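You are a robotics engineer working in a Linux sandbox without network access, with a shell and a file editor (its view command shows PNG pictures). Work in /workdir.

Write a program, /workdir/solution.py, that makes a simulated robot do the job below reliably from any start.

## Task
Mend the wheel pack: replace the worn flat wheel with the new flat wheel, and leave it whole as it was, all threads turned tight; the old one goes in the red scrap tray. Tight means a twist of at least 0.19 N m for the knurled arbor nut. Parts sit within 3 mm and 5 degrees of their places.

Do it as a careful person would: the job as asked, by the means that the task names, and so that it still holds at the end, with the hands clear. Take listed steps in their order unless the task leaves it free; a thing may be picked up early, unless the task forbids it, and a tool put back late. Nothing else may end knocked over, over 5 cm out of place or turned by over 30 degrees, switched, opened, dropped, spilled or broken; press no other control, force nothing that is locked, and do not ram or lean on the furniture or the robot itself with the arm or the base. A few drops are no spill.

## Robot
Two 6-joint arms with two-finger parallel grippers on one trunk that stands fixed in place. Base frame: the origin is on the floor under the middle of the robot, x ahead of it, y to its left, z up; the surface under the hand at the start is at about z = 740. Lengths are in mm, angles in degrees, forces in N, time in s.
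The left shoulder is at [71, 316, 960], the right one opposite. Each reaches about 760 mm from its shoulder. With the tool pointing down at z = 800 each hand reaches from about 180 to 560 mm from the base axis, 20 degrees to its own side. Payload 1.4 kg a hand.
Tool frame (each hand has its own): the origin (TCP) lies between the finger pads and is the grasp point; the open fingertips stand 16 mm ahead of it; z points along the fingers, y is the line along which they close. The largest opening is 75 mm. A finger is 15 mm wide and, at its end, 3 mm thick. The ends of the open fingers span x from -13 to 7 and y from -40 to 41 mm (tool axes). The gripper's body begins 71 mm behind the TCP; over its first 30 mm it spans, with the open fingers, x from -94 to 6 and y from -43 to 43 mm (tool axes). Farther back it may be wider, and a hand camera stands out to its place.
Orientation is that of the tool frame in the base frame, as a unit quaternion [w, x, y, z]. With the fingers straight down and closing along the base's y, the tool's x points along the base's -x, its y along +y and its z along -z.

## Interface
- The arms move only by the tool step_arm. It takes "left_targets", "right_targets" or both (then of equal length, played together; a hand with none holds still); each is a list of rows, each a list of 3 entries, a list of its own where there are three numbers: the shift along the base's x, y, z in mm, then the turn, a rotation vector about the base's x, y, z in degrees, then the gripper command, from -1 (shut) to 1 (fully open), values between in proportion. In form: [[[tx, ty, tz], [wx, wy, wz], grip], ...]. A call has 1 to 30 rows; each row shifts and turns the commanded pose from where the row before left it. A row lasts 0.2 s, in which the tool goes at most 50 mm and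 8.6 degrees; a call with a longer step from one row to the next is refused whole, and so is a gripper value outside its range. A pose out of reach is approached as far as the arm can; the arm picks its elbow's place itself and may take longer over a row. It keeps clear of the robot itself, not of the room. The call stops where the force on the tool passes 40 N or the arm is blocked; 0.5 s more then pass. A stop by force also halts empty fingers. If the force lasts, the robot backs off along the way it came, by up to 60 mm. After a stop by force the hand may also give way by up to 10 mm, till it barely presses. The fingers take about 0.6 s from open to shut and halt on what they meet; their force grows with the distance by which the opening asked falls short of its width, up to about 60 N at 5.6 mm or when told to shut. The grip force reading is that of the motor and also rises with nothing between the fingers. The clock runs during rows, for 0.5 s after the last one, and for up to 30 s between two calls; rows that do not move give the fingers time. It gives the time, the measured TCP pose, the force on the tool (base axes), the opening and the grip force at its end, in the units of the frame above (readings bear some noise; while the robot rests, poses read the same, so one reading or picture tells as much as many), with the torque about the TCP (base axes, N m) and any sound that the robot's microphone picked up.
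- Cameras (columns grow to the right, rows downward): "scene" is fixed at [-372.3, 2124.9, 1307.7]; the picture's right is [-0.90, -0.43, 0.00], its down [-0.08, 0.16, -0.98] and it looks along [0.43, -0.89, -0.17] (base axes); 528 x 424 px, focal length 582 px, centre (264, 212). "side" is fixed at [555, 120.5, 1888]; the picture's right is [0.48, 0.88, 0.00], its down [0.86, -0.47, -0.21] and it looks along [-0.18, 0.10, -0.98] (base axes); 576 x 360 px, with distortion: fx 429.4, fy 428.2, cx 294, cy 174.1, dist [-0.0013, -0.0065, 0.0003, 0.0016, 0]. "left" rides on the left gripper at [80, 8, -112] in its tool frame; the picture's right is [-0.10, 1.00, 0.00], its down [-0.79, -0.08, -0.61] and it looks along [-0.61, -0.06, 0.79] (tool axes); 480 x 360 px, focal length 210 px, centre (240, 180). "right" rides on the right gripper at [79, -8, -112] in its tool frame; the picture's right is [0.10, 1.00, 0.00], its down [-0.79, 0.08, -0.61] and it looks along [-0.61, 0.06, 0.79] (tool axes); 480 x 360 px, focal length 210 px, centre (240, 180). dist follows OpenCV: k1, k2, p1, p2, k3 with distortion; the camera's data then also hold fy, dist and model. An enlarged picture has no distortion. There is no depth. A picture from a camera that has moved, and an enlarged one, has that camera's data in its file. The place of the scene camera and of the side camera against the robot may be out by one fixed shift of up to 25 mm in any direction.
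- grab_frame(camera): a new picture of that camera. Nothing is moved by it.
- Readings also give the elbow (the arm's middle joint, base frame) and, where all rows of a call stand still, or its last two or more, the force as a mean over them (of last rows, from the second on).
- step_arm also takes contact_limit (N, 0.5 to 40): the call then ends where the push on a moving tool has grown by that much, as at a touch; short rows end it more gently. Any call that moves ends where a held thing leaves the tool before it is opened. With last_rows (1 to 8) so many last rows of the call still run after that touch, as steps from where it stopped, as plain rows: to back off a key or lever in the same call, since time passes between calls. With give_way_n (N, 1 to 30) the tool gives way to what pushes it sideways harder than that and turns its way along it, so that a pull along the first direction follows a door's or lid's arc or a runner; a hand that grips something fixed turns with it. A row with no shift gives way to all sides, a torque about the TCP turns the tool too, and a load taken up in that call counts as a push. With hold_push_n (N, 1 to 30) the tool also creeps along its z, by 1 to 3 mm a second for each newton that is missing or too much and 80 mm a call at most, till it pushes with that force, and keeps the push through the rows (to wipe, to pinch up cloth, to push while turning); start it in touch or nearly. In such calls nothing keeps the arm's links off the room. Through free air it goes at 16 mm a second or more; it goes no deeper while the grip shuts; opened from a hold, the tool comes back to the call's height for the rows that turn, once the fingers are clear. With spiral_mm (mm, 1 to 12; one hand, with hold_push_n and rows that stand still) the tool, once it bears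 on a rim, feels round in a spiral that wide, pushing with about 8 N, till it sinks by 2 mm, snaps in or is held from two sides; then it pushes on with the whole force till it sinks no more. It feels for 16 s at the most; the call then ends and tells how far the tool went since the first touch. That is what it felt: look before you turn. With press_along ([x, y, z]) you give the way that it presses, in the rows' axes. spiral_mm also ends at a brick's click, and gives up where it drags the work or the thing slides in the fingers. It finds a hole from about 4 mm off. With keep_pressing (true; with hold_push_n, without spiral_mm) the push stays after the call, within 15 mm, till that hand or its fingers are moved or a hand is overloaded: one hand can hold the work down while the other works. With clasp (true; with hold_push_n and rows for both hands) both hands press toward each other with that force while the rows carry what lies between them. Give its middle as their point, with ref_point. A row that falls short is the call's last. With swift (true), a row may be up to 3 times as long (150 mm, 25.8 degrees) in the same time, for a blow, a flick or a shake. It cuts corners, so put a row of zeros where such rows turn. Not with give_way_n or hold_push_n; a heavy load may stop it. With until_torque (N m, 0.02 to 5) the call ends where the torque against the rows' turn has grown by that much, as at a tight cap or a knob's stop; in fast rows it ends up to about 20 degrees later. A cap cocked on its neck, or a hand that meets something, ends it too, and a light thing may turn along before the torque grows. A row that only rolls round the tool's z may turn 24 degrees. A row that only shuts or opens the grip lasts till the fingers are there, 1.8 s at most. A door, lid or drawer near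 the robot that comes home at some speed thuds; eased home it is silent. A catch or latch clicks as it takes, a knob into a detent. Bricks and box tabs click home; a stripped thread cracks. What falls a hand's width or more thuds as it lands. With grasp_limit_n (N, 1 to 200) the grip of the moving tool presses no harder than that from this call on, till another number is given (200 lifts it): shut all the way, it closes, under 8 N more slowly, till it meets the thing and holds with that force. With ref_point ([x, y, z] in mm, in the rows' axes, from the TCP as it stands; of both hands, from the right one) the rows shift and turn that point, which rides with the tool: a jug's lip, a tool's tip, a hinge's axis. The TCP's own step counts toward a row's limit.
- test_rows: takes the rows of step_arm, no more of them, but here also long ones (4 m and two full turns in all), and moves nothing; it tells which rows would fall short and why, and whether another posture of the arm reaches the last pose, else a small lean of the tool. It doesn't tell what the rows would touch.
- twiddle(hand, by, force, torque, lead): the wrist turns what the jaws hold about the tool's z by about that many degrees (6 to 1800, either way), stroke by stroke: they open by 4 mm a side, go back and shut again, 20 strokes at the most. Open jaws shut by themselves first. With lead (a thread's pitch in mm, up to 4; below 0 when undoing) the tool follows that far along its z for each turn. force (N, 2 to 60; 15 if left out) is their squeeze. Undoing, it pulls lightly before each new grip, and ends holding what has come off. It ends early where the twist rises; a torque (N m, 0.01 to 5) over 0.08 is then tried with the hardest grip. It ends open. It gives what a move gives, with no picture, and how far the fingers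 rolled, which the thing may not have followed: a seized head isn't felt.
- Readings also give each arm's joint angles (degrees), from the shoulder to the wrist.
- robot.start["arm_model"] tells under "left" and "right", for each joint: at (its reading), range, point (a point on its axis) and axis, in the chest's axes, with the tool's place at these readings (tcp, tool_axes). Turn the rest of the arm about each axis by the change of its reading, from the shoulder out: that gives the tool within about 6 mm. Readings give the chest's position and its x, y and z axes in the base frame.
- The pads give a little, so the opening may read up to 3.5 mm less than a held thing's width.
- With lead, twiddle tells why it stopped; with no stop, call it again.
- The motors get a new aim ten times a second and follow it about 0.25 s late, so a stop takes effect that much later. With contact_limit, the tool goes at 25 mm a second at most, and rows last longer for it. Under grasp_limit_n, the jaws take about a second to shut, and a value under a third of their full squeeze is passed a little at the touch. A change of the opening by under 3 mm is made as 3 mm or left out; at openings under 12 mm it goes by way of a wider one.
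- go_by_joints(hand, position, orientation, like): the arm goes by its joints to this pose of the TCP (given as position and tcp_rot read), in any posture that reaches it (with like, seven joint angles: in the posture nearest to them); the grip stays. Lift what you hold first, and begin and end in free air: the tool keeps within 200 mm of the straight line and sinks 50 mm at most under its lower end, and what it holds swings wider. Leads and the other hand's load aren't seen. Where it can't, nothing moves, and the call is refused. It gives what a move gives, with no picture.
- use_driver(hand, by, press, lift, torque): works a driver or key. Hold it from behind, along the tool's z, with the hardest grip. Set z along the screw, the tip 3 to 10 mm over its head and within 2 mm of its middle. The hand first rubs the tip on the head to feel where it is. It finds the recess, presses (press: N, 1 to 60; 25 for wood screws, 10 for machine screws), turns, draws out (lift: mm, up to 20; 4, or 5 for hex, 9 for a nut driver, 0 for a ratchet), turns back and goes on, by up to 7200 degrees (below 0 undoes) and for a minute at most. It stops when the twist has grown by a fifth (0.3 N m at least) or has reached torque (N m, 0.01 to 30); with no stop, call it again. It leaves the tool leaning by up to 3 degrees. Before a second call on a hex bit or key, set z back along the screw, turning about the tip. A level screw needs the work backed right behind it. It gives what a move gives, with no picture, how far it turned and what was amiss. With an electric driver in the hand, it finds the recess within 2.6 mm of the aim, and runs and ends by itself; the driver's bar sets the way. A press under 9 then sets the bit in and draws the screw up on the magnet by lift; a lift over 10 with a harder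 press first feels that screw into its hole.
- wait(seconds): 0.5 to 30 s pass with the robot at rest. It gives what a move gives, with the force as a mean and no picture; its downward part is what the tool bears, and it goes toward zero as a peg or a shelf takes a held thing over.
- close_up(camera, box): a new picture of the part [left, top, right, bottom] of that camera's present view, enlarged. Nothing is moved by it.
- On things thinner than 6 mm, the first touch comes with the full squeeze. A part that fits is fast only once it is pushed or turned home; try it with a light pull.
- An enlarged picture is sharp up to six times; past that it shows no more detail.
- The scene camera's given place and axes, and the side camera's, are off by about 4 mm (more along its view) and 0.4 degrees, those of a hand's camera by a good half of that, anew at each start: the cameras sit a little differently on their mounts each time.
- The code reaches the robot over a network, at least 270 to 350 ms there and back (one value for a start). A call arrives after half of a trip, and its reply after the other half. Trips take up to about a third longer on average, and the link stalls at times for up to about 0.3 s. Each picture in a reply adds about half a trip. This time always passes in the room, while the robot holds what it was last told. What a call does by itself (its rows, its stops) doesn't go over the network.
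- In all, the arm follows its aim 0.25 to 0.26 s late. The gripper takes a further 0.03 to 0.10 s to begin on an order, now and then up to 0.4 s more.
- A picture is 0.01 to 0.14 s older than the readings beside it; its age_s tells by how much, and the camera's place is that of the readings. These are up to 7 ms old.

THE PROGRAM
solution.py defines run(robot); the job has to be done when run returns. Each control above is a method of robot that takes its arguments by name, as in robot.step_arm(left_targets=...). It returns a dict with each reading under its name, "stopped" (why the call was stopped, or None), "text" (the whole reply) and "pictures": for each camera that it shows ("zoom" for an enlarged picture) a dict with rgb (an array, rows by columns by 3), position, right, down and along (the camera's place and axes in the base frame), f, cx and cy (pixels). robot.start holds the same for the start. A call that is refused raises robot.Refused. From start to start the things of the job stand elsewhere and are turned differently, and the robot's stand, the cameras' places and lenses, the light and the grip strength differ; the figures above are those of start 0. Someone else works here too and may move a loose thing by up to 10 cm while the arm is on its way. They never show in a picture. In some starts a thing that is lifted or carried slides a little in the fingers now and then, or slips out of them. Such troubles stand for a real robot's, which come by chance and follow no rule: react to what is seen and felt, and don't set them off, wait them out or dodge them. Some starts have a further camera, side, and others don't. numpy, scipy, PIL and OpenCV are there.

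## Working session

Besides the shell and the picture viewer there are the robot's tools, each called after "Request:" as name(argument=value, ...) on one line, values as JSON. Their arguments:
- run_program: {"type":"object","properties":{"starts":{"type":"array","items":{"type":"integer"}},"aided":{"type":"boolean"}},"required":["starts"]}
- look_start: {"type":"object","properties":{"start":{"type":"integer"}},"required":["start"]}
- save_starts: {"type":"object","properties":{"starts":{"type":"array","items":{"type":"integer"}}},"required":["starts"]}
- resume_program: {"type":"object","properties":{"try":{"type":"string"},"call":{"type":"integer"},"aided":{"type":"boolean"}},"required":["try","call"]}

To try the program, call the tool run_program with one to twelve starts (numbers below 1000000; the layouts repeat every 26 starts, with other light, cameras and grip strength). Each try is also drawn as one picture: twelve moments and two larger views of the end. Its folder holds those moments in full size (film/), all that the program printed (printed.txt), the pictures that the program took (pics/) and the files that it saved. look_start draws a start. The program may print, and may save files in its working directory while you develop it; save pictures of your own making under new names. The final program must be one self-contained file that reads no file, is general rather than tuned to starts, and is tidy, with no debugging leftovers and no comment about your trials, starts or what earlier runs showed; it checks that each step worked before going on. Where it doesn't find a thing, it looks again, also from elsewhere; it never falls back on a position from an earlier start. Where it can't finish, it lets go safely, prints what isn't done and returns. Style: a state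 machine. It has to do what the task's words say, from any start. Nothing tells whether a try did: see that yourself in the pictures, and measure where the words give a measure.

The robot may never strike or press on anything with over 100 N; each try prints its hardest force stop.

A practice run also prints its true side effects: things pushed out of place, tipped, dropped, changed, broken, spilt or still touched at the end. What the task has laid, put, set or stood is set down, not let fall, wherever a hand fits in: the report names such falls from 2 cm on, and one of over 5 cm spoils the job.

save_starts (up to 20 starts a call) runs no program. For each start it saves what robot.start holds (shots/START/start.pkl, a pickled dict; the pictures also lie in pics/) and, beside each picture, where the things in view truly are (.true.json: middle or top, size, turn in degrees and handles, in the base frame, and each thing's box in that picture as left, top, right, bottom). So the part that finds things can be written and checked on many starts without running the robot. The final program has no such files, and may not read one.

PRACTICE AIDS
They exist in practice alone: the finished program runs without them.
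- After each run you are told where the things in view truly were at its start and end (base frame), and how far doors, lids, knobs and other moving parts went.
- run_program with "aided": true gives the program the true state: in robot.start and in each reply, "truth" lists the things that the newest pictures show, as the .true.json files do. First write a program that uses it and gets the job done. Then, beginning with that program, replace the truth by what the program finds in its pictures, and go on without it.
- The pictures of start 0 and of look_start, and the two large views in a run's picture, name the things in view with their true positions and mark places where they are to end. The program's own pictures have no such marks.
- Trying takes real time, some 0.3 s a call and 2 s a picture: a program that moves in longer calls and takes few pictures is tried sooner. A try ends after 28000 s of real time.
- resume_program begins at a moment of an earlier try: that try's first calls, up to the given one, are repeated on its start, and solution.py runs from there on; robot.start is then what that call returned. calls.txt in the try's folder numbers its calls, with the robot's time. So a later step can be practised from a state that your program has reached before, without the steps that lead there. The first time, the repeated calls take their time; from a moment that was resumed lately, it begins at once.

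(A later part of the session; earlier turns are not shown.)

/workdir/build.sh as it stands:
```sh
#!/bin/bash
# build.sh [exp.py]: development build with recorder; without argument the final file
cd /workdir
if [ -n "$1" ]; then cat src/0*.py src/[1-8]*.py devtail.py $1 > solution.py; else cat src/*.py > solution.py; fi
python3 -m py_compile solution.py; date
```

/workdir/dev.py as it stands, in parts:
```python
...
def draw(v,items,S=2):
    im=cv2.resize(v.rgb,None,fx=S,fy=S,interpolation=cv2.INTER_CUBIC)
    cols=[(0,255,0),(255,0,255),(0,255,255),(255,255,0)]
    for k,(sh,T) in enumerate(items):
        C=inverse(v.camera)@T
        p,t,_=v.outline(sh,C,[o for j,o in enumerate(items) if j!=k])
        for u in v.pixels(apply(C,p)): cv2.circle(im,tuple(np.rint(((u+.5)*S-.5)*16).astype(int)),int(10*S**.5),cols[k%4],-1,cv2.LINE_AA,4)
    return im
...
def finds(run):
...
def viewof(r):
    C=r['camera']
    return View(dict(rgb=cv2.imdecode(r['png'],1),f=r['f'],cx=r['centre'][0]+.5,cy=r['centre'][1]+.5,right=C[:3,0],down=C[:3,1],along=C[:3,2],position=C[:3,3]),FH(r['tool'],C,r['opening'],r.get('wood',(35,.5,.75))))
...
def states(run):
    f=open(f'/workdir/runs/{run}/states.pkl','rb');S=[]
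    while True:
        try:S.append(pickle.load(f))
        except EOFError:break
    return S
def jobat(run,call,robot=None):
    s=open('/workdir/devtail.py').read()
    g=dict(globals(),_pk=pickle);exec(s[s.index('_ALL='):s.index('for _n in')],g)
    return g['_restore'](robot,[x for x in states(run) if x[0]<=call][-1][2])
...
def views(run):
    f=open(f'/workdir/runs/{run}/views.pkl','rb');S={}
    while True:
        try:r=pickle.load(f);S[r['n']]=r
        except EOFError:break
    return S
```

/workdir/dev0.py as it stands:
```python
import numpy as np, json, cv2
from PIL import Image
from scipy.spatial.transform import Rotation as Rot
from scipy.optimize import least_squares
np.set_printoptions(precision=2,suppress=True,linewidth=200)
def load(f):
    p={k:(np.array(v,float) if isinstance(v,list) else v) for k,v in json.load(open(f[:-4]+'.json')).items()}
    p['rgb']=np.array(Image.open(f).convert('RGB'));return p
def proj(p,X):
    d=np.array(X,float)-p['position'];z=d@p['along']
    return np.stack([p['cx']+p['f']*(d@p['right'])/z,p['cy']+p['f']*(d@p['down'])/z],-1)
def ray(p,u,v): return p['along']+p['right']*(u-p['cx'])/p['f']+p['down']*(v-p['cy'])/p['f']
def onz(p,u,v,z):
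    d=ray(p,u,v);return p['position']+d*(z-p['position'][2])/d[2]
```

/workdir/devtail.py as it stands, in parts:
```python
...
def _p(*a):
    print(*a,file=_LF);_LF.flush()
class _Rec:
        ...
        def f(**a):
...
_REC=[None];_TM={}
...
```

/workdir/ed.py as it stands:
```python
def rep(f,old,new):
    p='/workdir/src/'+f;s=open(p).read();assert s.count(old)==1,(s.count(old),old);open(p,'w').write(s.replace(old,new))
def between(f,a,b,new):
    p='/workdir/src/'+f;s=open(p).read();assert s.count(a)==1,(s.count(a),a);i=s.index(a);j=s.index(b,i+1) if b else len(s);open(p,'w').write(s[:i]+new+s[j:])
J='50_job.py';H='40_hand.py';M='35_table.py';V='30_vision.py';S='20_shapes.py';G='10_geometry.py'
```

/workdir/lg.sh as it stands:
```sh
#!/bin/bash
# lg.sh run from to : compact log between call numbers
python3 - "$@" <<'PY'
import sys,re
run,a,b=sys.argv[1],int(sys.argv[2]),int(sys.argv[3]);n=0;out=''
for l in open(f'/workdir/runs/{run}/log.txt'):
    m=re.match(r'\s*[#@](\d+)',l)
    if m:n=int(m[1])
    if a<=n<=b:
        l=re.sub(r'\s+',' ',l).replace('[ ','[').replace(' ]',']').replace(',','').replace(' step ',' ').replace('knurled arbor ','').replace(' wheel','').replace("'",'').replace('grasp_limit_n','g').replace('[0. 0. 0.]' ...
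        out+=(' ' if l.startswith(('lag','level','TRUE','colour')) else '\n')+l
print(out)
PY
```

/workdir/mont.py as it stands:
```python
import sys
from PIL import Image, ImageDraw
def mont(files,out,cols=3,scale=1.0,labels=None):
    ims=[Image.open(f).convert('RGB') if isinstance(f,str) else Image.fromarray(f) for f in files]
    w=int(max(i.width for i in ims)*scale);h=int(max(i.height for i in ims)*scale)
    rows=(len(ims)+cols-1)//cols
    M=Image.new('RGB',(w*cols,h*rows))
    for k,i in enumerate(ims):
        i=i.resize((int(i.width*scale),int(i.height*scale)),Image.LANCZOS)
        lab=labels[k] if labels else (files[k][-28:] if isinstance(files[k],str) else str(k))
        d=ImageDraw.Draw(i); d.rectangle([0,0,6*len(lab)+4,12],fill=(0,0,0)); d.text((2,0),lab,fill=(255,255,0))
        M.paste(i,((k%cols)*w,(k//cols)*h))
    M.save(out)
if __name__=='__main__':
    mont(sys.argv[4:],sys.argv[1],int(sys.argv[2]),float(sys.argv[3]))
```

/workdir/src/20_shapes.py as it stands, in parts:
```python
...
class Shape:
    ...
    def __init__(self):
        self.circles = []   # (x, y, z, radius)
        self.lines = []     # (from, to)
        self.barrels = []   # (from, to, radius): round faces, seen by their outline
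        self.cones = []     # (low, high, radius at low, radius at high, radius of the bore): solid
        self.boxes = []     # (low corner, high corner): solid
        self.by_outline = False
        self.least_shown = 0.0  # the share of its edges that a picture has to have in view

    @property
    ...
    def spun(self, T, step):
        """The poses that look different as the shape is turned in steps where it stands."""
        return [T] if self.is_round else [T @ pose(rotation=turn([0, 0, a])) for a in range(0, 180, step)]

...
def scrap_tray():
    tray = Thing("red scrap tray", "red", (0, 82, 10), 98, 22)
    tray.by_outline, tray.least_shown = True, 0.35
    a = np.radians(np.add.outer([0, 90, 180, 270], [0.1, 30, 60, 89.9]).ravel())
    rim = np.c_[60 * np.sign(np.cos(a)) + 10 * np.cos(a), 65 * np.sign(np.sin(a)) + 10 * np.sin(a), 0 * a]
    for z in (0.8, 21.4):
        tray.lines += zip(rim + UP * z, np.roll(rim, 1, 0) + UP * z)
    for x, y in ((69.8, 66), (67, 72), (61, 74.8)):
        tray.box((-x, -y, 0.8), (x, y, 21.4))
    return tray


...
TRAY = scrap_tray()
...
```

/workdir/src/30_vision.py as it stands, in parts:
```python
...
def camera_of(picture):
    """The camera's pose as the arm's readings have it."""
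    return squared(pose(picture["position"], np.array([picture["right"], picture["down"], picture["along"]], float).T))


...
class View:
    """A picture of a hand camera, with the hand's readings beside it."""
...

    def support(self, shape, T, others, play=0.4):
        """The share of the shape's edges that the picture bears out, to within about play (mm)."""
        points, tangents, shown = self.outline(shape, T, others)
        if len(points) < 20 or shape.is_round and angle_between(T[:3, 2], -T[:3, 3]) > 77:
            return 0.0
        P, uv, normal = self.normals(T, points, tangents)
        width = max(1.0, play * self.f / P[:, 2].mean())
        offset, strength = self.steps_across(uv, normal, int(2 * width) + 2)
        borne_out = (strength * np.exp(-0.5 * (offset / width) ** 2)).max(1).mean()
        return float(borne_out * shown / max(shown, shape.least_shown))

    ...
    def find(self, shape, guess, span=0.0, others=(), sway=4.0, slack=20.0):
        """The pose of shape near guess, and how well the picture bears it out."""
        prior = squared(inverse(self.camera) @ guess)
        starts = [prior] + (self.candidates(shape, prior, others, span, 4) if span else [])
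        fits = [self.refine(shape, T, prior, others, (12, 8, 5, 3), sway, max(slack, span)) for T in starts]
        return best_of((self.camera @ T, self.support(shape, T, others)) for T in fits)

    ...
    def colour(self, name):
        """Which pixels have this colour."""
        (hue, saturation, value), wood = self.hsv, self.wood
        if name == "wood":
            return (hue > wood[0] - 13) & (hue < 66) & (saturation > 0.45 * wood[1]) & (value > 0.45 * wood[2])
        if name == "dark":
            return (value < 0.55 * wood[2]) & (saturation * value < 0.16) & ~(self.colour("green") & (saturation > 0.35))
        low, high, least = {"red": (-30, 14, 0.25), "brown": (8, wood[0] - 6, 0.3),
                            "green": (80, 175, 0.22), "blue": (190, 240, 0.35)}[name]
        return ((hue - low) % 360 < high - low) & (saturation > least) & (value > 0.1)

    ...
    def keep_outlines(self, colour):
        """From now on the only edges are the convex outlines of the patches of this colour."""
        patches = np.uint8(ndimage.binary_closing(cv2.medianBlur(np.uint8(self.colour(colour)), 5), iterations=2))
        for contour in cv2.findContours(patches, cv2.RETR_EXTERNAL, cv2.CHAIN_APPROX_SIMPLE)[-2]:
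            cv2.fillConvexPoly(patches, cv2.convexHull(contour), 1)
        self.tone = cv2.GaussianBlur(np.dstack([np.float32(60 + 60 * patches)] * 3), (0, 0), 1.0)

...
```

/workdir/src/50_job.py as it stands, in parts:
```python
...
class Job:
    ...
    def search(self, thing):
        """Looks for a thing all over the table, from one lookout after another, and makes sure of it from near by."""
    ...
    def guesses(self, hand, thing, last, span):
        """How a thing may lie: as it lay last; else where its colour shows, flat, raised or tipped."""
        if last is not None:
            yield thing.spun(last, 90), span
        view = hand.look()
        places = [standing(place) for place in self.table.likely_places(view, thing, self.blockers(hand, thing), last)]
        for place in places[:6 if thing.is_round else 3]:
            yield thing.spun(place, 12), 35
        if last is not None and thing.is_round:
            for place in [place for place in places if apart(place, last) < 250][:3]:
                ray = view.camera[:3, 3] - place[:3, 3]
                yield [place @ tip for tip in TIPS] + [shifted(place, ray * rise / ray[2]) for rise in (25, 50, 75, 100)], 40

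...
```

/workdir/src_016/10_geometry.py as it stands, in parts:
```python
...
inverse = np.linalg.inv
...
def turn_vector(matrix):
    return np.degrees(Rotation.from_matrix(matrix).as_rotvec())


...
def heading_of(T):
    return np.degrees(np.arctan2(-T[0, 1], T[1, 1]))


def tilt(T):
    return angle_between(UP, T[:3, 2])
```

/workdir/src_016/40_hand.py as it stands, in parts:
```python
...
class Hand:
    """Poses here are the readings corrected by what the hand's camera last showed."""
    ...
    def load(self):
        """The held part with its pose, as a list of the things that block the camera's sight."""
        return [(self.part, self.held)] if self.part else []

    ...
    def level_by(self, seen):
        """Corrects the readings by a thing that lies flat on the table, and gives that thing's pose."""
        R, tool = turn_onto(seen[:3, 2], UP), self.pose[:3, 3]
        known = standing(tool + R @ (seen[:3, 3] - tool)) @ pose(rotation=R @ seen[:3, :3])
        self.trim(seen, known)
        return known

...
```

```bash
cd /workdir && cat > t.py <<'E'
from dev import *
import re,os
for run in [r for r in sorted(os.listdir('runs')) if r[:3] in('017','016')]:
    S=states(run)
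    try: b=[s[0] for s in S if s[1]=='tighten'][-1];c=[s[0] for s in S if s[1]=='inspect'][-1]
    except: continue
    o2=[];L=open(f'runs/{run}/log.txt').read().split('\n')
    for l,l2 in zip(L,L[1:]):
        m=re.match(r'#(\d+) .* T (\[.*?\]) w (\S+) (\S+)',l)
        if m and b<int(m[1])<=c and float(m[3])<45: o2.append(f"{eval(m[2])[2]}/{l2.split()[-1].strip(']') or l2.split()[-2]}");f=m[4],m[3]
    print(run[4:],f,*o2[-7:-1])
E
python3 t.py; ./lg.sh 017_start112 237 251 | cut -c1-200 | sed 's/ F \[.*lag/ lag/';  ./lg.sh 017_start106 386 404 | cut -c1-200 | sed 's/ F \[.*lag/ lag/'
```

```text
start10 ('47.5', '36.0') 0.49/2.66 0.48/2.6 0.36/1.94 0.26/1.52 0.16/0.76 0.81/4.43
start11 ('55.1', '37.0') 0.32/2.03 0.38/1.83 0.35/1.95 0.4/1.78 0.59/3.52 0.73/3.67
start12 ('46.3', '36.4') 0.37/2.17 0.37/2.18 0.42/2.08 0.41/2.21 0.59/2.83 0.86/4.59
start13 ('53.2', '36.3') 0.4/1.82 0.41/2.08 0.39/2.24 0.46/2.16 0.51/2.97 0.78/4.37
start14 ('47.2', '37.0') 0.38/1.78 0.4/2.28 0.38/2.11 0.38/2.27 0.46/2.32 0.6/2.7
start16 ('54.1', '36.3') 0.16/1.13 0.35/1.93 0.3/1.72 0.42/1.81 0.42/1.99 0.61/2.61
start17 ('46.7', '37.0') 0.39/1.79 0.38/2.4 0.4/2.21 0.34/2.16 0.41/1.94 0.69/3.41
start5 ('50.5', '36.5') 0.38/2.12 0.4/1.82 0.41/2.31 0.38/2.46 0.41/2.31 0.65/3.71
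start9 ('53.0', '36.1') 0.55/3.26 0.46/2.55 0.44/2.79 0.25/1.88 0.41/2.37 0.63/3.66
start104 ('47.0', '37.0') 0.35/2.1 0.37/2.14 0.47/2.06 0.45/2.21 0.57/3.4 0.81/4.46
start106 ('51.9', '36.9') 0.38/1.84 0.4/1.99 0.39/2.06 0.36/1.8 0.48/2.46 0.69/3.86
start107 ('52.3', '36.9') 0.4/2.35 0.34/2.73 0.44/2.5 0.37/2.57 0.37/2.85 0.68/3.9
start108 ('51.6', '36.5') 0.37/2.33 0.38/2.24 0.35/2.28 0.38/2.19 0.42/2.29 0.78/4.
start111 ('41.6', '36.3') 0.29/1.85 0.39/1.95 0.45/1.92 0.39/1.68 0.48/2.8 0.84/3.7
start112 ('48.3', '36.2') 0.4/2.3 0.38/2.33 0.43/2.22 0.37/2.31 0.43/2.41 0.66/4.05
start119 ('52.3', '36.3') 0.4/2.18 0.38/2.35 0.41/2.28 0.35/2.15 0.43/2.61 0.71/4.21
start122 ('52.2', '37.2') 0.37/2.11 0.25/2.04 0.41/2.27 0.37/2.08 0.54/2.91 0.6/3.05
start123 ('53.0', '36.2') 0.36/2.04 0.4/1.79 0.42/2.14 0.38/2.08 0.38/2.25 0.67/2.94
start125 ('55.4', '36.0') 0.27/2.2 0.35/2.28 0.4/2.13 0.35/2. 0.44/2.33 0.77/3.56
start127 ('41.2', '36.1') 0.44/2.17 0.41/2.32 0.37/2.34 0.42/2.49 0.43/3.07 0.64/3.9
start129 ('51.8', '36.4') 0.36/1.92 0.4/2.06 0.39/2.08 0.45/2.09 0.55/3.39 0.86/5.02

@237 find worn flat span 5 s=0.82 at [401.41 8.75 772.3] d [-0.25 -0.27 -0.22] rot [0.22 -0.28 0.] TRUE worn flat [405.0 23.0 782.0] -119.0 1 [771.0 793.0]
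== scrap (call 237 cpu 42) [] [worn flat]
#238 t442 r n16 [134. -245.2 19.1] [-2.5 -2.2 -35.4] -> [539.0 -232.8 817.5] lag [-4. 0.3 -2.4] [0.1 0.7 0.19]
@239 find worn flat span 5 s=0.83 at [533.92 -236.17 792.65] d [-0.03 0.02 0.05] rot [0.07 0.04 -0.] TRUE worn flat [540.0 -232.0 804.0] -154.0 2 [791.0 817.0]
@240 find red scrap tray span 8 s=0.86 at [559.96 -226.41 737.55] d [0.01 -0. -0.01] rot [0.02 -0.02 0.]
#241 t445 r n2 [3. 1.4 -19.8] [3.8 0.4 -0.3] -> [542.6 -232.4 799.8] lag [-3.4 -0.7 -0.3] [-0.41 0.52 -0.02]
#243 t448 r n4 [34.9 23.4 -18.5] [-2.9 0.1 0.2] -> [576.1 -210.3 778.8] lag [-4.8 -2. -2.8] [-0.16 1.39 0.14]
#244 t449 r n2 [0. 0. -12.] 0 -> [579.3 -209.4 769.2] lag [-1.6 -1.1 -0.4] [0.14 0.49 0.07]
#245 t450 r n4 [0. 0. -16.] 0 -> [578.2 -209.6 765.1] lag [-2.7 -1.3 11.5] [0.14 0.49 0.07]
#246 t451 r n1 [-2.7 -1.3 11.5] [0.1 0.5 0.1] -> [578.4 -210.1 767.6] lag [0.2 -0.5 2.5] [0.05 -0.24 -0.03]
#247 t453 r n2 0 0 -> [578.8 -210.6 767.3] lag [0.6 -1. 2.2] [-0.05 -0.36 -0.04]
#248 t454 r n3 [0.6 -1. 32.2] [-0.1 -0.4 0.] -> [578.9 -211.2 795.0] lag [0.1 -0.6 -2.3] [0.02 0.49 -0.04]
#249 t457 r n9 [-94.2 -14.4 121.] [0.2 -0.4 2.1] -> [482.7 -225.5 915.9] lag [-1.9 -0.5 -2.4] [-0.19 0.79 -0.07]
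@250 find red scrap tray span 8 s=0.86 at [556.06 -229.45 752.71] d [-0. 0. 0.] rot 0
@251 find worn flat span 20 s=0.84 at [574.35 -221.35 744.07] d [11.14 14.39 0.07] rot [-0.91 -1.44 -0.]
@251 find worn flat span 8 s=0.84 at [574.35 -221.35 744.07] d [0. 0. -0.] rot [-0. -0. -0.] colour dark 12 12
== pick_up (call 251 cpu 44) [] []

@386 find pack span 8 s=0.80 at [553.42 315.59 740.69] d [0.38 -0.54 0.69] rot [0.07 0.22 -0.] colour red 10 10 level 93.0 TRUE dish [553.0 315.0 841.0] -90.0 0 [833.0 849.0]
== pick_up (call 386 cpu 65) [new flat bevel thick spacer dish] []
#387 t636 l n10 [-112.3 124.1 -46.6] [-0.9 3.7 18.2] -> [437.5 440.2 826.4] lag [-0.4 1.2 0.7] [0.15 -0.05 0.]
@388 find nut span 45 s=0.15 at [466.72 407.64 780.24] d [27.31 -33.12 40.24] rot [-8.89 -1.52 -0.]
@388 find nut span 8 s=0.17 at [460.26 408.94 788.14] d [-6.46 1.3 7.9] rot [-3.13 -0.49 -0.]
@390 find nut span 35 s=0.54 at [367.56 435.33 740.87] d [-0.44 -0.67 0.87] rot [-0.07 2.32 -0.]
@390 find nut span 8 s=0.54 at [367.52 435.33 740.91] d [-0.04 -0. 0.03] rot [0.01 0.15 -0.]
@391 find nut span 35 s=0.41 at [508.65 338.75 769.87] d [12.65 14.75 29.87] rot [0.29 3.04 -0.]
@391 find nut span 8 s=0.41 at [504.25 341.38 772.99] d [-4.41 2.63 3.12] rot [1.95 0.57 -0.09]
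@392 find nut span 35 s=0.26 at [501.97 286.09 737.19] d [1.97 -1.91 -2.81] rot [1.36 1.73 0.]
@392 find nut span 8 s=0.29 at [494.24 284.76 747.29] d [-7.73 -1.34 10.1] rot [-4.89 3.19 0.23]
@393 find nut span 35 s=0.24 at [507.24 366.93 745.69] d [-32.76 -25.07 5.69] rot [-9.99 0.08 -0.01]
@393 find nut span 8 s=0.27 at [511.26 363.2 740.58] d [4.03 -3.73 -5.1] rot [-0.67 1.36 -0.24]
@394 find nut span 35 s=0.29 at [634. 466.61 739.21] d [-6. 10.61 -0.79] rot [2.63 2.19 -0.]
@394 find nut span 8 s=0.29 at [633.23 466.39 739.65] d [-0.78 -0.21 0.44] rot [-0.1 0.07 0.01]
@395 find nut span 8 s=0.52 at [370.34 436.03 742.6] d [-1.07 -0.64 1.68] rot [-0.73 2.3 0.02]
@396 find nut span 8 s=0.39 at [490.65 350.03 784.78] d [-13.35 5.68 10.16] rot [-1.09 -2.44 -0.23]
@397 find nut span 8 s=0.44 at [419.58 377.28 845.21] d [-5.36 2.62 2.56] rot [1.19 3.01 -0.09]
!! pick_up Setback("the nut isnt where it was")
== recover (call 397 cpu 73) [new flat bevel thick spacer dish] []
== trace (call 397 cpu 73) [new flat bevel thick spacer dish] []
#398 t652 l n9 [-91.9 -34.1 111.6] [1.1 -2.9 0.1] -> [346.6 405.1 937.1] lag [0.6 0.2 -0.2] [0.08 0.33 -0.01]
@399 find nut span 40 s=0.06 at [412.68 454.05 710.48] d [-26.73 13.29 -29.52] rot [-4.36 8.18 0.03]
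@399 find nut span 8 s=0.07 at [413.67 453.96 707.76] d [0.99 -0.09 -2.71] rot [-1.03 1.09 0.06]
@401 find nut span 35 s=0.84 at [366.93 437.34 739.54] d [2.93 1.34 -0.46] rot [0.28 0.56 -0.]
@401 find nut span 8 s=0.84 at [366.93 437.34 739.54] d [0. 0. -0.] rot [0. -0. -0.] colour dark 12 12
== pick_up (call 401 cpu 74) [new flat bevel thick spacer dish] []
#402 t656 l n7 [21.3 29.6 -112.] [-0.9 3.4 3.4] -> [367.4 435.0 825.9] lag [0.1 0.5 0.6] [0.18 -0.25 -0.03]
@403 find nut span 45 s=0.82 at [367.95 438.1 739.19] d [-0.87 1.71 -0.81] rot [0.05 0.12 0.]
@403 find nut span 8 s=0.82 at [367.95 438.1 739.19] d [0. 0. -0.] rot [0.01 -0.01 -0.] colour dark 12 12
#404 t659 l n5 [-0.7 1.6 -43.8] [0.1 0.1 0.] -> [366.6 436.7 782.4] lag [0. 0.6 0.9] [0.03 -0.24 0.19]
```

```bash
cd /workdir && cat > pic.py <<'E'
# pic.py cols scale RUN:n,n : the pictures taken at these calls (zoom or full)
from dev import *
ims=[];lab=[]
for a in sys.argv[3:]:
    run,ns=a.split(':')
    z=[int(l.split()[0]) for l in open(f'runs/{run}/calls.txt') if l.split()[-1]=='close_up']
    fs=dict(zip(z[::-1],sorted(glob.glob(f'runs/{run}/pics/*zoom.json'),key=lambda f:int(f.split('/')[-1].split('_')[0]))[::-1]));V=views(run)
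    for n in map(int,ns.split(',')):
        ims.append(np.array(Image.open(fs[n][:-4]+'png').convert('RGB')) if n in fs else viewof(V[n]).rgb);lab.append(f'{run[4:]}:{n}')
mont(ims,'v/a.png',int(sys.argv[1]),float(sys.argv[2]),lab)
E
rm -f v/a.png; python3 pic.py 4 0.8 017_start112:240,242 017_start106:389,390; for r in runs/017*; do grep -A14 "== scrap" $r/log.txt | grep -E "^#" | sed -n 3p | cut -c1-70; done
```

```text
#232 t417 step r n2 [18.4  6.7 -5.6] [-0.6  0.2  0. ]  -> [464.1, -158
#239 t438 step r n2 [ 17.5   3.9 -15.3] [-0.1 -0.3 -0.1]  -> [509.3, -
#258 t454 step r n2 [20.6  3.  -5.5] [-0.7  1.1  0. ]  -> [521.5, -275
#238 t420 step r n2 [21.7  1.5  4. ] [-0.4  0.9  0. ]  -> [510.9, -256
#236 t432 step r n2 [21.   1.   4.3] [-0.3  0.8  0. ]  -> [512.0, -254
#243 t448 step r n4 [ 34.9  23.4 -18.5] [-2.9  0.1  0.2]  -> [576.1, -
#265 t467 step r n2 [ 17.6   3.6 -15.8] [-0.1 -0.7 -0.1]  -> [510.3, -
#230 t434 step r n3 [30.  -0.5 -2.2] [2.5 6.3 0.4]  -> [410.1, -157.0,
#236 t436 step r n2 [21.2 -1.3  3.5] [0.5 0.8 0. ]  -> [512.0, -258.6,
#239 t416 step r n2 [ 18.4   0.4 -15.4] [ 0.1 -0.3  0. ]  -> [511.4, -
#228 t409 step r n2 [18.6  8.3 -6.3] [-0.2  0.1  0. ]  -> [461.6, -150
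#241 t439 step r n2 [20.3  1.9  4.2] [-0.6  0.2  0.1]  -> [513.2, -254
```

View /workdir/v/a.png

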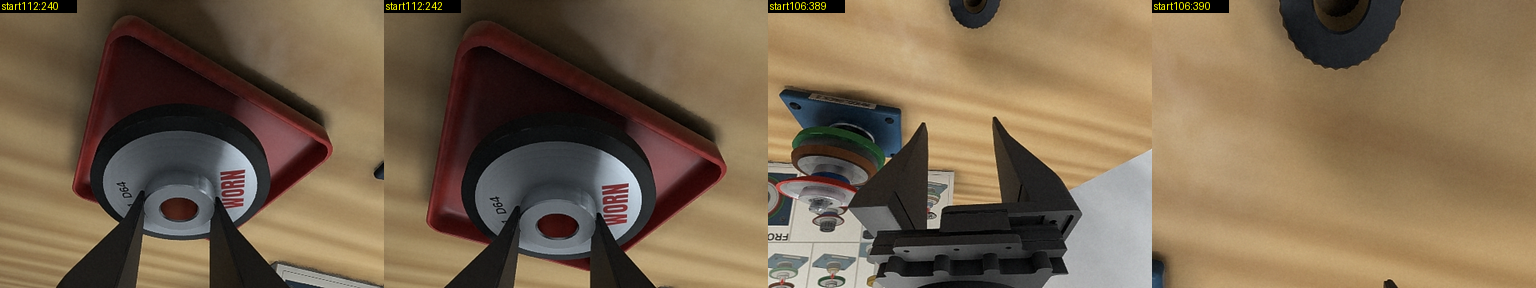

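```bash
cd /workdir && cat > t.py <<'E'
from dev import *
import os
ims=[]
for s in (112,122,106,108,125,129):
    run=f'017_start{s}';n0=[x[0] for x in states(run) if x[1]=='scrap'][0]
    r=[r for r in finds(run) if 'tray' in r['name'] and r['n']>n0][0];v=viewof(r);print(r['s'],r['T'][:3,3],tilt(r['T']))
    a=draw(v,[(r['shape'],r['T'])]+r['k']['others'][:1],1);m=v.colour('red');v.keep_outlines('red');b=np.uint8(v.tone*1.5);b[m]=(255,80,80);ims+= [a,b]
mont(ims,'v/a.png',4,.8)
E
rm -f v/a.png; python3 t.py
```

```text
0.8550443637586027 [ 559.96 -226.41  737.55] 3.942468311122698
0.8187335760257614 [ 407.45 -157.14  736.31] 6.70042598678579
0.8979957991729791 [ 514.74 -255.79  739.07] 0.27240704884823247
0.9066902954637429 [ 514.28 -255.72  728.09] 1.5168800284748083
0.9148826288739563 [ 518.17 -309.54  738.95] 3.565324785890965
0.8983352015549347 [ 512.52 -254.04  724.95] 1.6196974836000395
```

View /workdir/v/a.png

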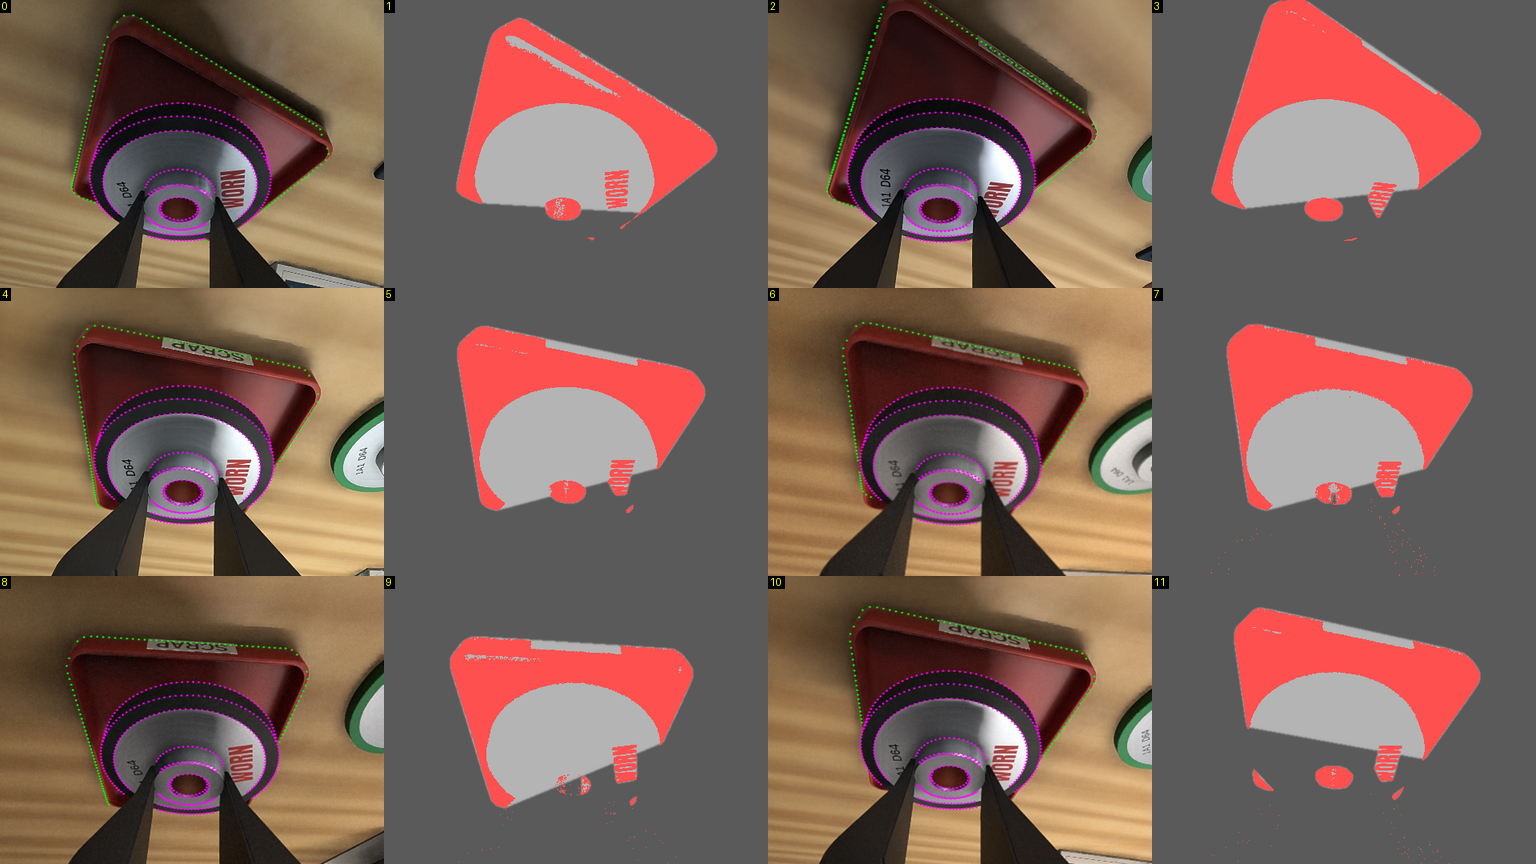

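```bash
cd /workdir && cat > t.py <<'E'
from dev import *
import os
ims=[]
def zoom(run,n):
    z=[int(l.split()[0]) for l in open(f'runs/{run}/calls.txt') if l.split()[-1]=='close_up']
    f=dict(zip(z[::-1],sorted(glob.glob(f'runs/{run}/pics/*zoom.json'))[::-1]))[n];j=json.load(open(f));j['rgb']=np.array(Image.open(f[:-4]+'png').convert('RGB'));return j
for s in (112,122,108):
    run=f'017_start{s}';n0=[x[0] for x in states(run) if x[1]=='scrap'][0]
    r=[r for r in finds(run) if 'tray' in r['name'] and r['n']>n0][0]
    J=jobat(run,n0);h=J.hands[1];h.read=camera_of(zoom(run,r['n']))@inverse(h.given_mount);T0=h.level_by(r['T'])
    j=zoom(run,r['n']+2);h.read=camera_of(j)@inverse(h.given_mount);v=View(j,h);m=v.colour('red');v.keep_outlines('red')
    for g in TRAY.spun(T0,90):
        T,sc=v.find(TRAY,g,10,h.load);print(s,sc,T[:3,3]-g[:3,3],turn_vector(T[:3,:3]@g[:3,:3].T));ims.append(draw(v,[(TRAY,T)]+h.load,1))
    b=np.uint8(v.tone*1.5);b[m]=(255,80,80);ims+= [b]
mont(ims,'v/a.png',3,.8)
E
rm -f v/a.png; python3 t.py
```

```text
112 0.7464209354643874 [-0.52 -0.44 -0.51] [-0.68  1.32 -0.26]
112 0.7643899350921809 [ 15.07  16.78 -13.71] [-2.93 -0.01 -1.91]
122 0.6663201441552058 [ 4.06 -0.54 -2.22] [2.58 0.31 0.7 ]
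122 0.8646732916653795 [ 4.71 -5.21  0.57] [2.41 6.31 0.19]
108 0.8288198651733342 [-0.16  0.65  1.52] [-0.28  0.26  0.12]
108 0.8620896832263454 [ 0.92 -0.77  9.5 ] [-0.42  0.94  0.04]
```

View /workdir/v/a.png

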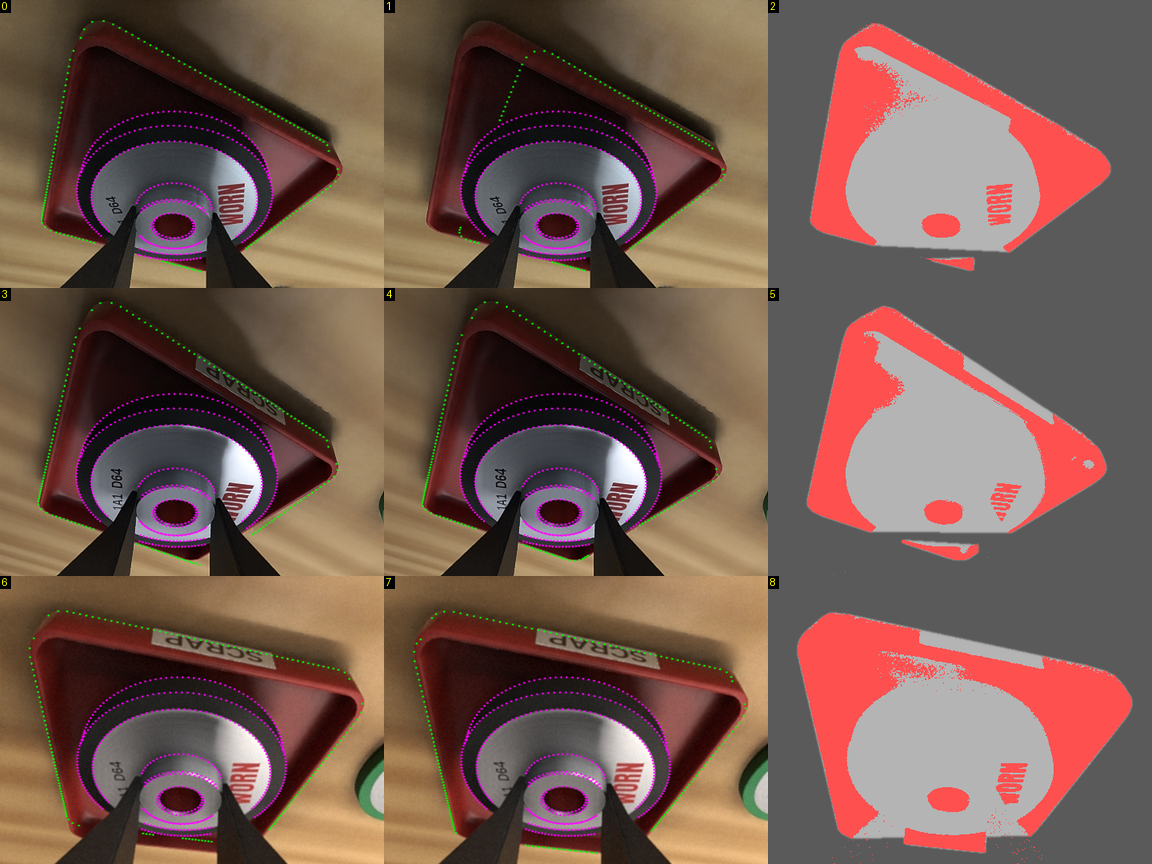

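```bash
cd /workdir && python3 - <<'E'
from ed import *
rep(S,'''        self.by_outline = False
''','''        self.by_outline = False
        self.play = 0.4         # how far its edges in a picture may lie from these
''')
rep(S,"tray.by_outline, tray.least_shown = True, 0.35","tray.by_outline, tray.least_shown, tray.play = True, 0.35, 1.2")
rep(V,"def support(self, shape, T, others, play=0.4):","def support(self, shape, T, others, play):")
rep(V,"self.support(shape, T, others)) for T in fits","self.support(shape, T, others, shape.play)) for T in fits")
rep(V,"& (saturation > least) & (value > 0.1)","& (saturation > least) & (saturation * value > 0.04)")
rep(J,"yield thing.spun(last, 90), span","yield [last] if hand.part else thing.spun(last, 90), span")
E
cat > t.py <<'E'
from dev import *
import os
np.set_printoptions(precision=0)
for run in [r for r in sorted(os.listdir('runs')) if r[:3] in('017',) or r=='016_start13']:
    F=[r for r in finds(run) if 'tray' in r['name']];out=''
    for n in sorted({r['n'] for r in F}):
        r=[r for r in F if r['n']==n][-1];v=viewof(r);v.keep_outlines('red');R=[]
        ty=[t for t in r['truth'] or [] if 'tray' in t['name']]
        for g in TRAY.spun(r['T'],90):
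            T,s=v.find(TRAY,g,40,r['k']['others'],sway=8);T,s=v.find(TRAY,T,8,r['k']['others']);R.append((abs((heading_of(T)-ty[0]['yaw']+90)%180-90) if ty else 0,s,tilt(T)))
        R.sort();out+=f" {n}:{R[1][1]:.2f}/{R[0][1]:.2f}({R[1][2]:.0f},{R[0][2]:.0f})"
    print(run[4:],out)
E
python3 t.py
```

```text
start13  13:0.95/0.91(4,0) 15:0.69/0.93(1,2) 29:0.91/0.92(6,3) 32:0.78/0.91(8,1) 217:0.98/0.98(8,1) 219:0.89/0.93(2,3) 226:0.74/0.92(1,6) 553:0.81/0.92(17,13)
start104  13:0.92/0.87(5,0) 15:0.75/0.93(9,3) 24:0.88/0.95(9,1) 27:0.75/0.93(9,1) 40:0.93/0.96(9,1) 43:0.77/0.93(9,1) 229:0.92/0.94(2,3) 240:0.76/0.93(12,1) 508:0.75/0.93(13,1)
start106  13:0.94/0.95(3,1) 15:0.71/0.94(13,1) 24:0.79/0.83(9,0) 27:0.80/0.93(11,0) 41:0.85/0.92(8,1) 44:0.79/0.93(11,1) 236:0.93/0.94(0,0) 246:0.73/0.94(10,2) 521:0.73/0.93(13,0)
start107  13:0.93/0.95(5,2) 15:0.79/0.93(10,1) 24:0.93/0.95(6,1) 27:0.82/0.95(7,1) 40:0.93/0.96(8,1) 43:0.83/0.95(8,0) 255:0.90/0.92(8,2) 266:0.77/0.94(10,1) 564:0.77/0.94(9,0)
start108  13:0.94/0.95(4,0) 15:0.73/0.92(12,2) 24:0.81/0.85(10,1) 27:0.79/0.92(10,1) 41:0.75/0.81(9,0) 44:0.80/0.92(10,1) 235:0.94/0.95(2,1) 246:0.70/0.93(11,1) 510:0.68/0.93(2,0)
start111  13:0.94/0.95(5,1) 15:0.76/0.93(10,1) 24:0.78/0.81(9,1) 27:0.79/0.93(11,1) 41:0.85/0.92(8,1) 44:0.79/0.93(10,0) 233:0.94/0.94(1,0) 245:0.73/0.93(11,1) 532:0.72/0.94(11,1)
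start112  13:0.91/0.93(5,0) 15:0.77/0.93(15,6) 24:0.92/0.93(6,2) 27:0.83/0.94(7,1) 41:0.92/0.92(9,5) 44:0.83/0.92(8,3) 240:0.87/0.91(9,4) 250:0.73/0.91(11,3) 519:0.77/0.91(9,0)
start119  13:0.95/0.93(4,1) 15:0.76/0.93(9,2) 24:0.81/0.87(9,1) 27:0.79/0.93(10,0) 41:0.87/0.93(8,1) 44:0.80/0.93(10,1) 262:0.94/0.95(1,0) 272:0.74/0.93(10,2) 580:0.72/0.93(11,2)
start122  13:0.91/0.90(5,0) 15:0.73/0.93(10,4) 24:0.92/0.94(12,2) 27:0.73/0.91(9,1) 40:0.87/0.94(11,1) 43:0.74/0.92(8,2) 227:0.91/0.95(7,1) 239:0.74/0.93(12,1) 490:0.74/0.93(13,0)
start123  13:0.94/0.94(4,0) 15:0.75/0.93(6,6) 24:0.79/0.84(6,2) 27:0.80/0.93(11,1) 40:0.74/0.81(9,1) 43:0.79/0.93(11,1) 233:0.93/0.94(1,2) 244:0.73/0.94(12,1) 521:0.73/0.93(13,0)
start125  13:0.94/0.93(4,1) 15:0.70/0.94(4,2) 24:0.92/0.91(9,2) 27:0.78/0.93(10,2) 41:0.92/0.93(9,2) 44:0.78/0.92(9,1) 236:0.92/0.96(4,4) 246:0.72/0.93(10,2) 525:0.69/0.94(2,0)
start127  13:0.93/0.93(4,1) 15:0.74/0.93(15,3) 24:0.95/0.96(13,4) 27:0.74/0.91(8,1) 40:0.91/0.95(10,1) 43:0.76/0.93(8,1) 225:0.87/0.91(1,1) 236:0.75/0.93(12,1) 485:0.75/0.93(14,1)
start129  13:0.94/0.94(4,0) 15:0.75/0.93(10,3) 24:0.89/0.93(9,1) 27:0.80/0.94(11,0) 41:0.86/0.93(6,3) 44:0.80/0.92(11,0) 238:0.94/0.94(1,2) 249:0.72/0.93(11,1) 511:0.71/0.93(13,0)
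```

```bash
cd /workdir && python3 - <<'E'
from ed import *
rep(S,"tray.by_outline, tray.least_shown, tray.play = True, 0.35, 1.2","tray.by_outline, tray.least_shown, tray.play, tray.good_fit = True, 0.35, 1.2, 0.65")
E
cat > slips.py <<'E'
import re,glob,sys
for f in sorted(glob.glob(f'runs/{sys.argv[1]}*/log.txt')):
    L=open(f).read().split('\n')
    for i,l in enumerate(L):
        if l.startswith('!!') and 'slipped' in l:
            p=[x for x in L[:i] if x.startswith('#')][-1];g=[x for x in L[:i] if 'grasp_limit' in x][-1]
            m=re.match(r'#(\d+) t(\d+) .* (n\d+) (\[.*?\]).*-> (\[.*?\]).* w (\S+)',p);r=re.search(r'row (\d+)',p);m0=re.match(r'#(\d+) t(\d+) .*-> (\[.*?\])',g)
            print(f.split('/')[1],l.split()[1],re.search('the (.*) slipped',l)[1],m[1],'dt',int(m[2])-int(m0[2]),r and r[1],m[3],[round(a-b) for a,b in zip(eval(m[5]),eval(m0[3]))],'z',eval(m[5])[2],'w',m[6])
E
python3 slips.py 0
```

```text
010_start3 set_down knurled arbor nut 87 dt 6 15 n15 [-128, 198, -81] z 822.5 w 0.0
013_start1 set_down bevel wheel 161 dt 9 11 n13 [-133, 10, -1] z 830.8 w 0.0
014_start1 set_down knurled arbor nut 99 dt 18 3 n3 [-116, 108, -99] z 780.0 w 12.4
014_start10 pick_up thick spacer 285 dt 3 5 n5 [0, 0, 37] z 798.5 w 0.0
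016_start13 pick_up new flat wheel 238 dt 2 5 n5 [0, 1, 33] z 806.4 w 0.0
016_start13 pick_up new flat wheel 275 dt 2 5 n5 [0, 0, 35] z 806.2 w 0.0
016_start16 scrap worn flat wheel 226 dt 6 14 n24 [65, -225, 82] z 865.0 w 0.0
016_start17 set_down knurled arbor nut 112 dt 15 5 n12 [-67, 27, 19] z 902.0 w 0.0
017_start107 pick_up dish wheel 395 dt 2 5 n5 [-1, 0, 34] z 805.0 w 0.0
017_start111 pick_up new flat wheel 257 dt 1 None n5 [0, 1, 35] z 806.9 w 31.5
017_start127 set_down thick spacer 162 dt 8 8 n13 [-72, -71, 0] z 840.9 w 0.0
```

```bash
cd /workdir && cat > exp_drop.py <<'E'
import sys as _sys
_send1=Hand.send
_RNG=[None]
def _dsend(self,rows,**k):
    if self.part and len(rows)>=6 and _sys._getframe(2).f_code.co_name=='travel' and _RNG[0].random()<0.3:
        i=int(_RNG[0].integers(1,len(rows)));rows=[list(r) for r in rows[:i+1]]
        rows[i][2]=2*48/75-1
        rows+=[[[0,0,0],[0,0,0],2*48/75-1],[[0,0,0],[0,0,0],-1]]
        _p('DROP',self.part.name,i);print('Test drop')
    return _send1(self,rows,**k)
Hand.send=_dsend
def run(robot):
    _RNG[0]=np.random.default_rng(int(np.asarray(robot.start['pictures']['left']['rgb']).sum()))
    robot=_REC[0]=_Rec(robot);J=Job(robot)
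    try: J.run(J.survey)
    finally: _p(_TM,'cpu',_time.process_time())
_print=print
def print(*a,**k):
    if 'file' in k or a[0].startswith(('Done','Not done')): _print(*a,**k)
E
./build.sh exp_drop.py
```

```text
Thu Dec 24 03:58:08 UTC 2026
```

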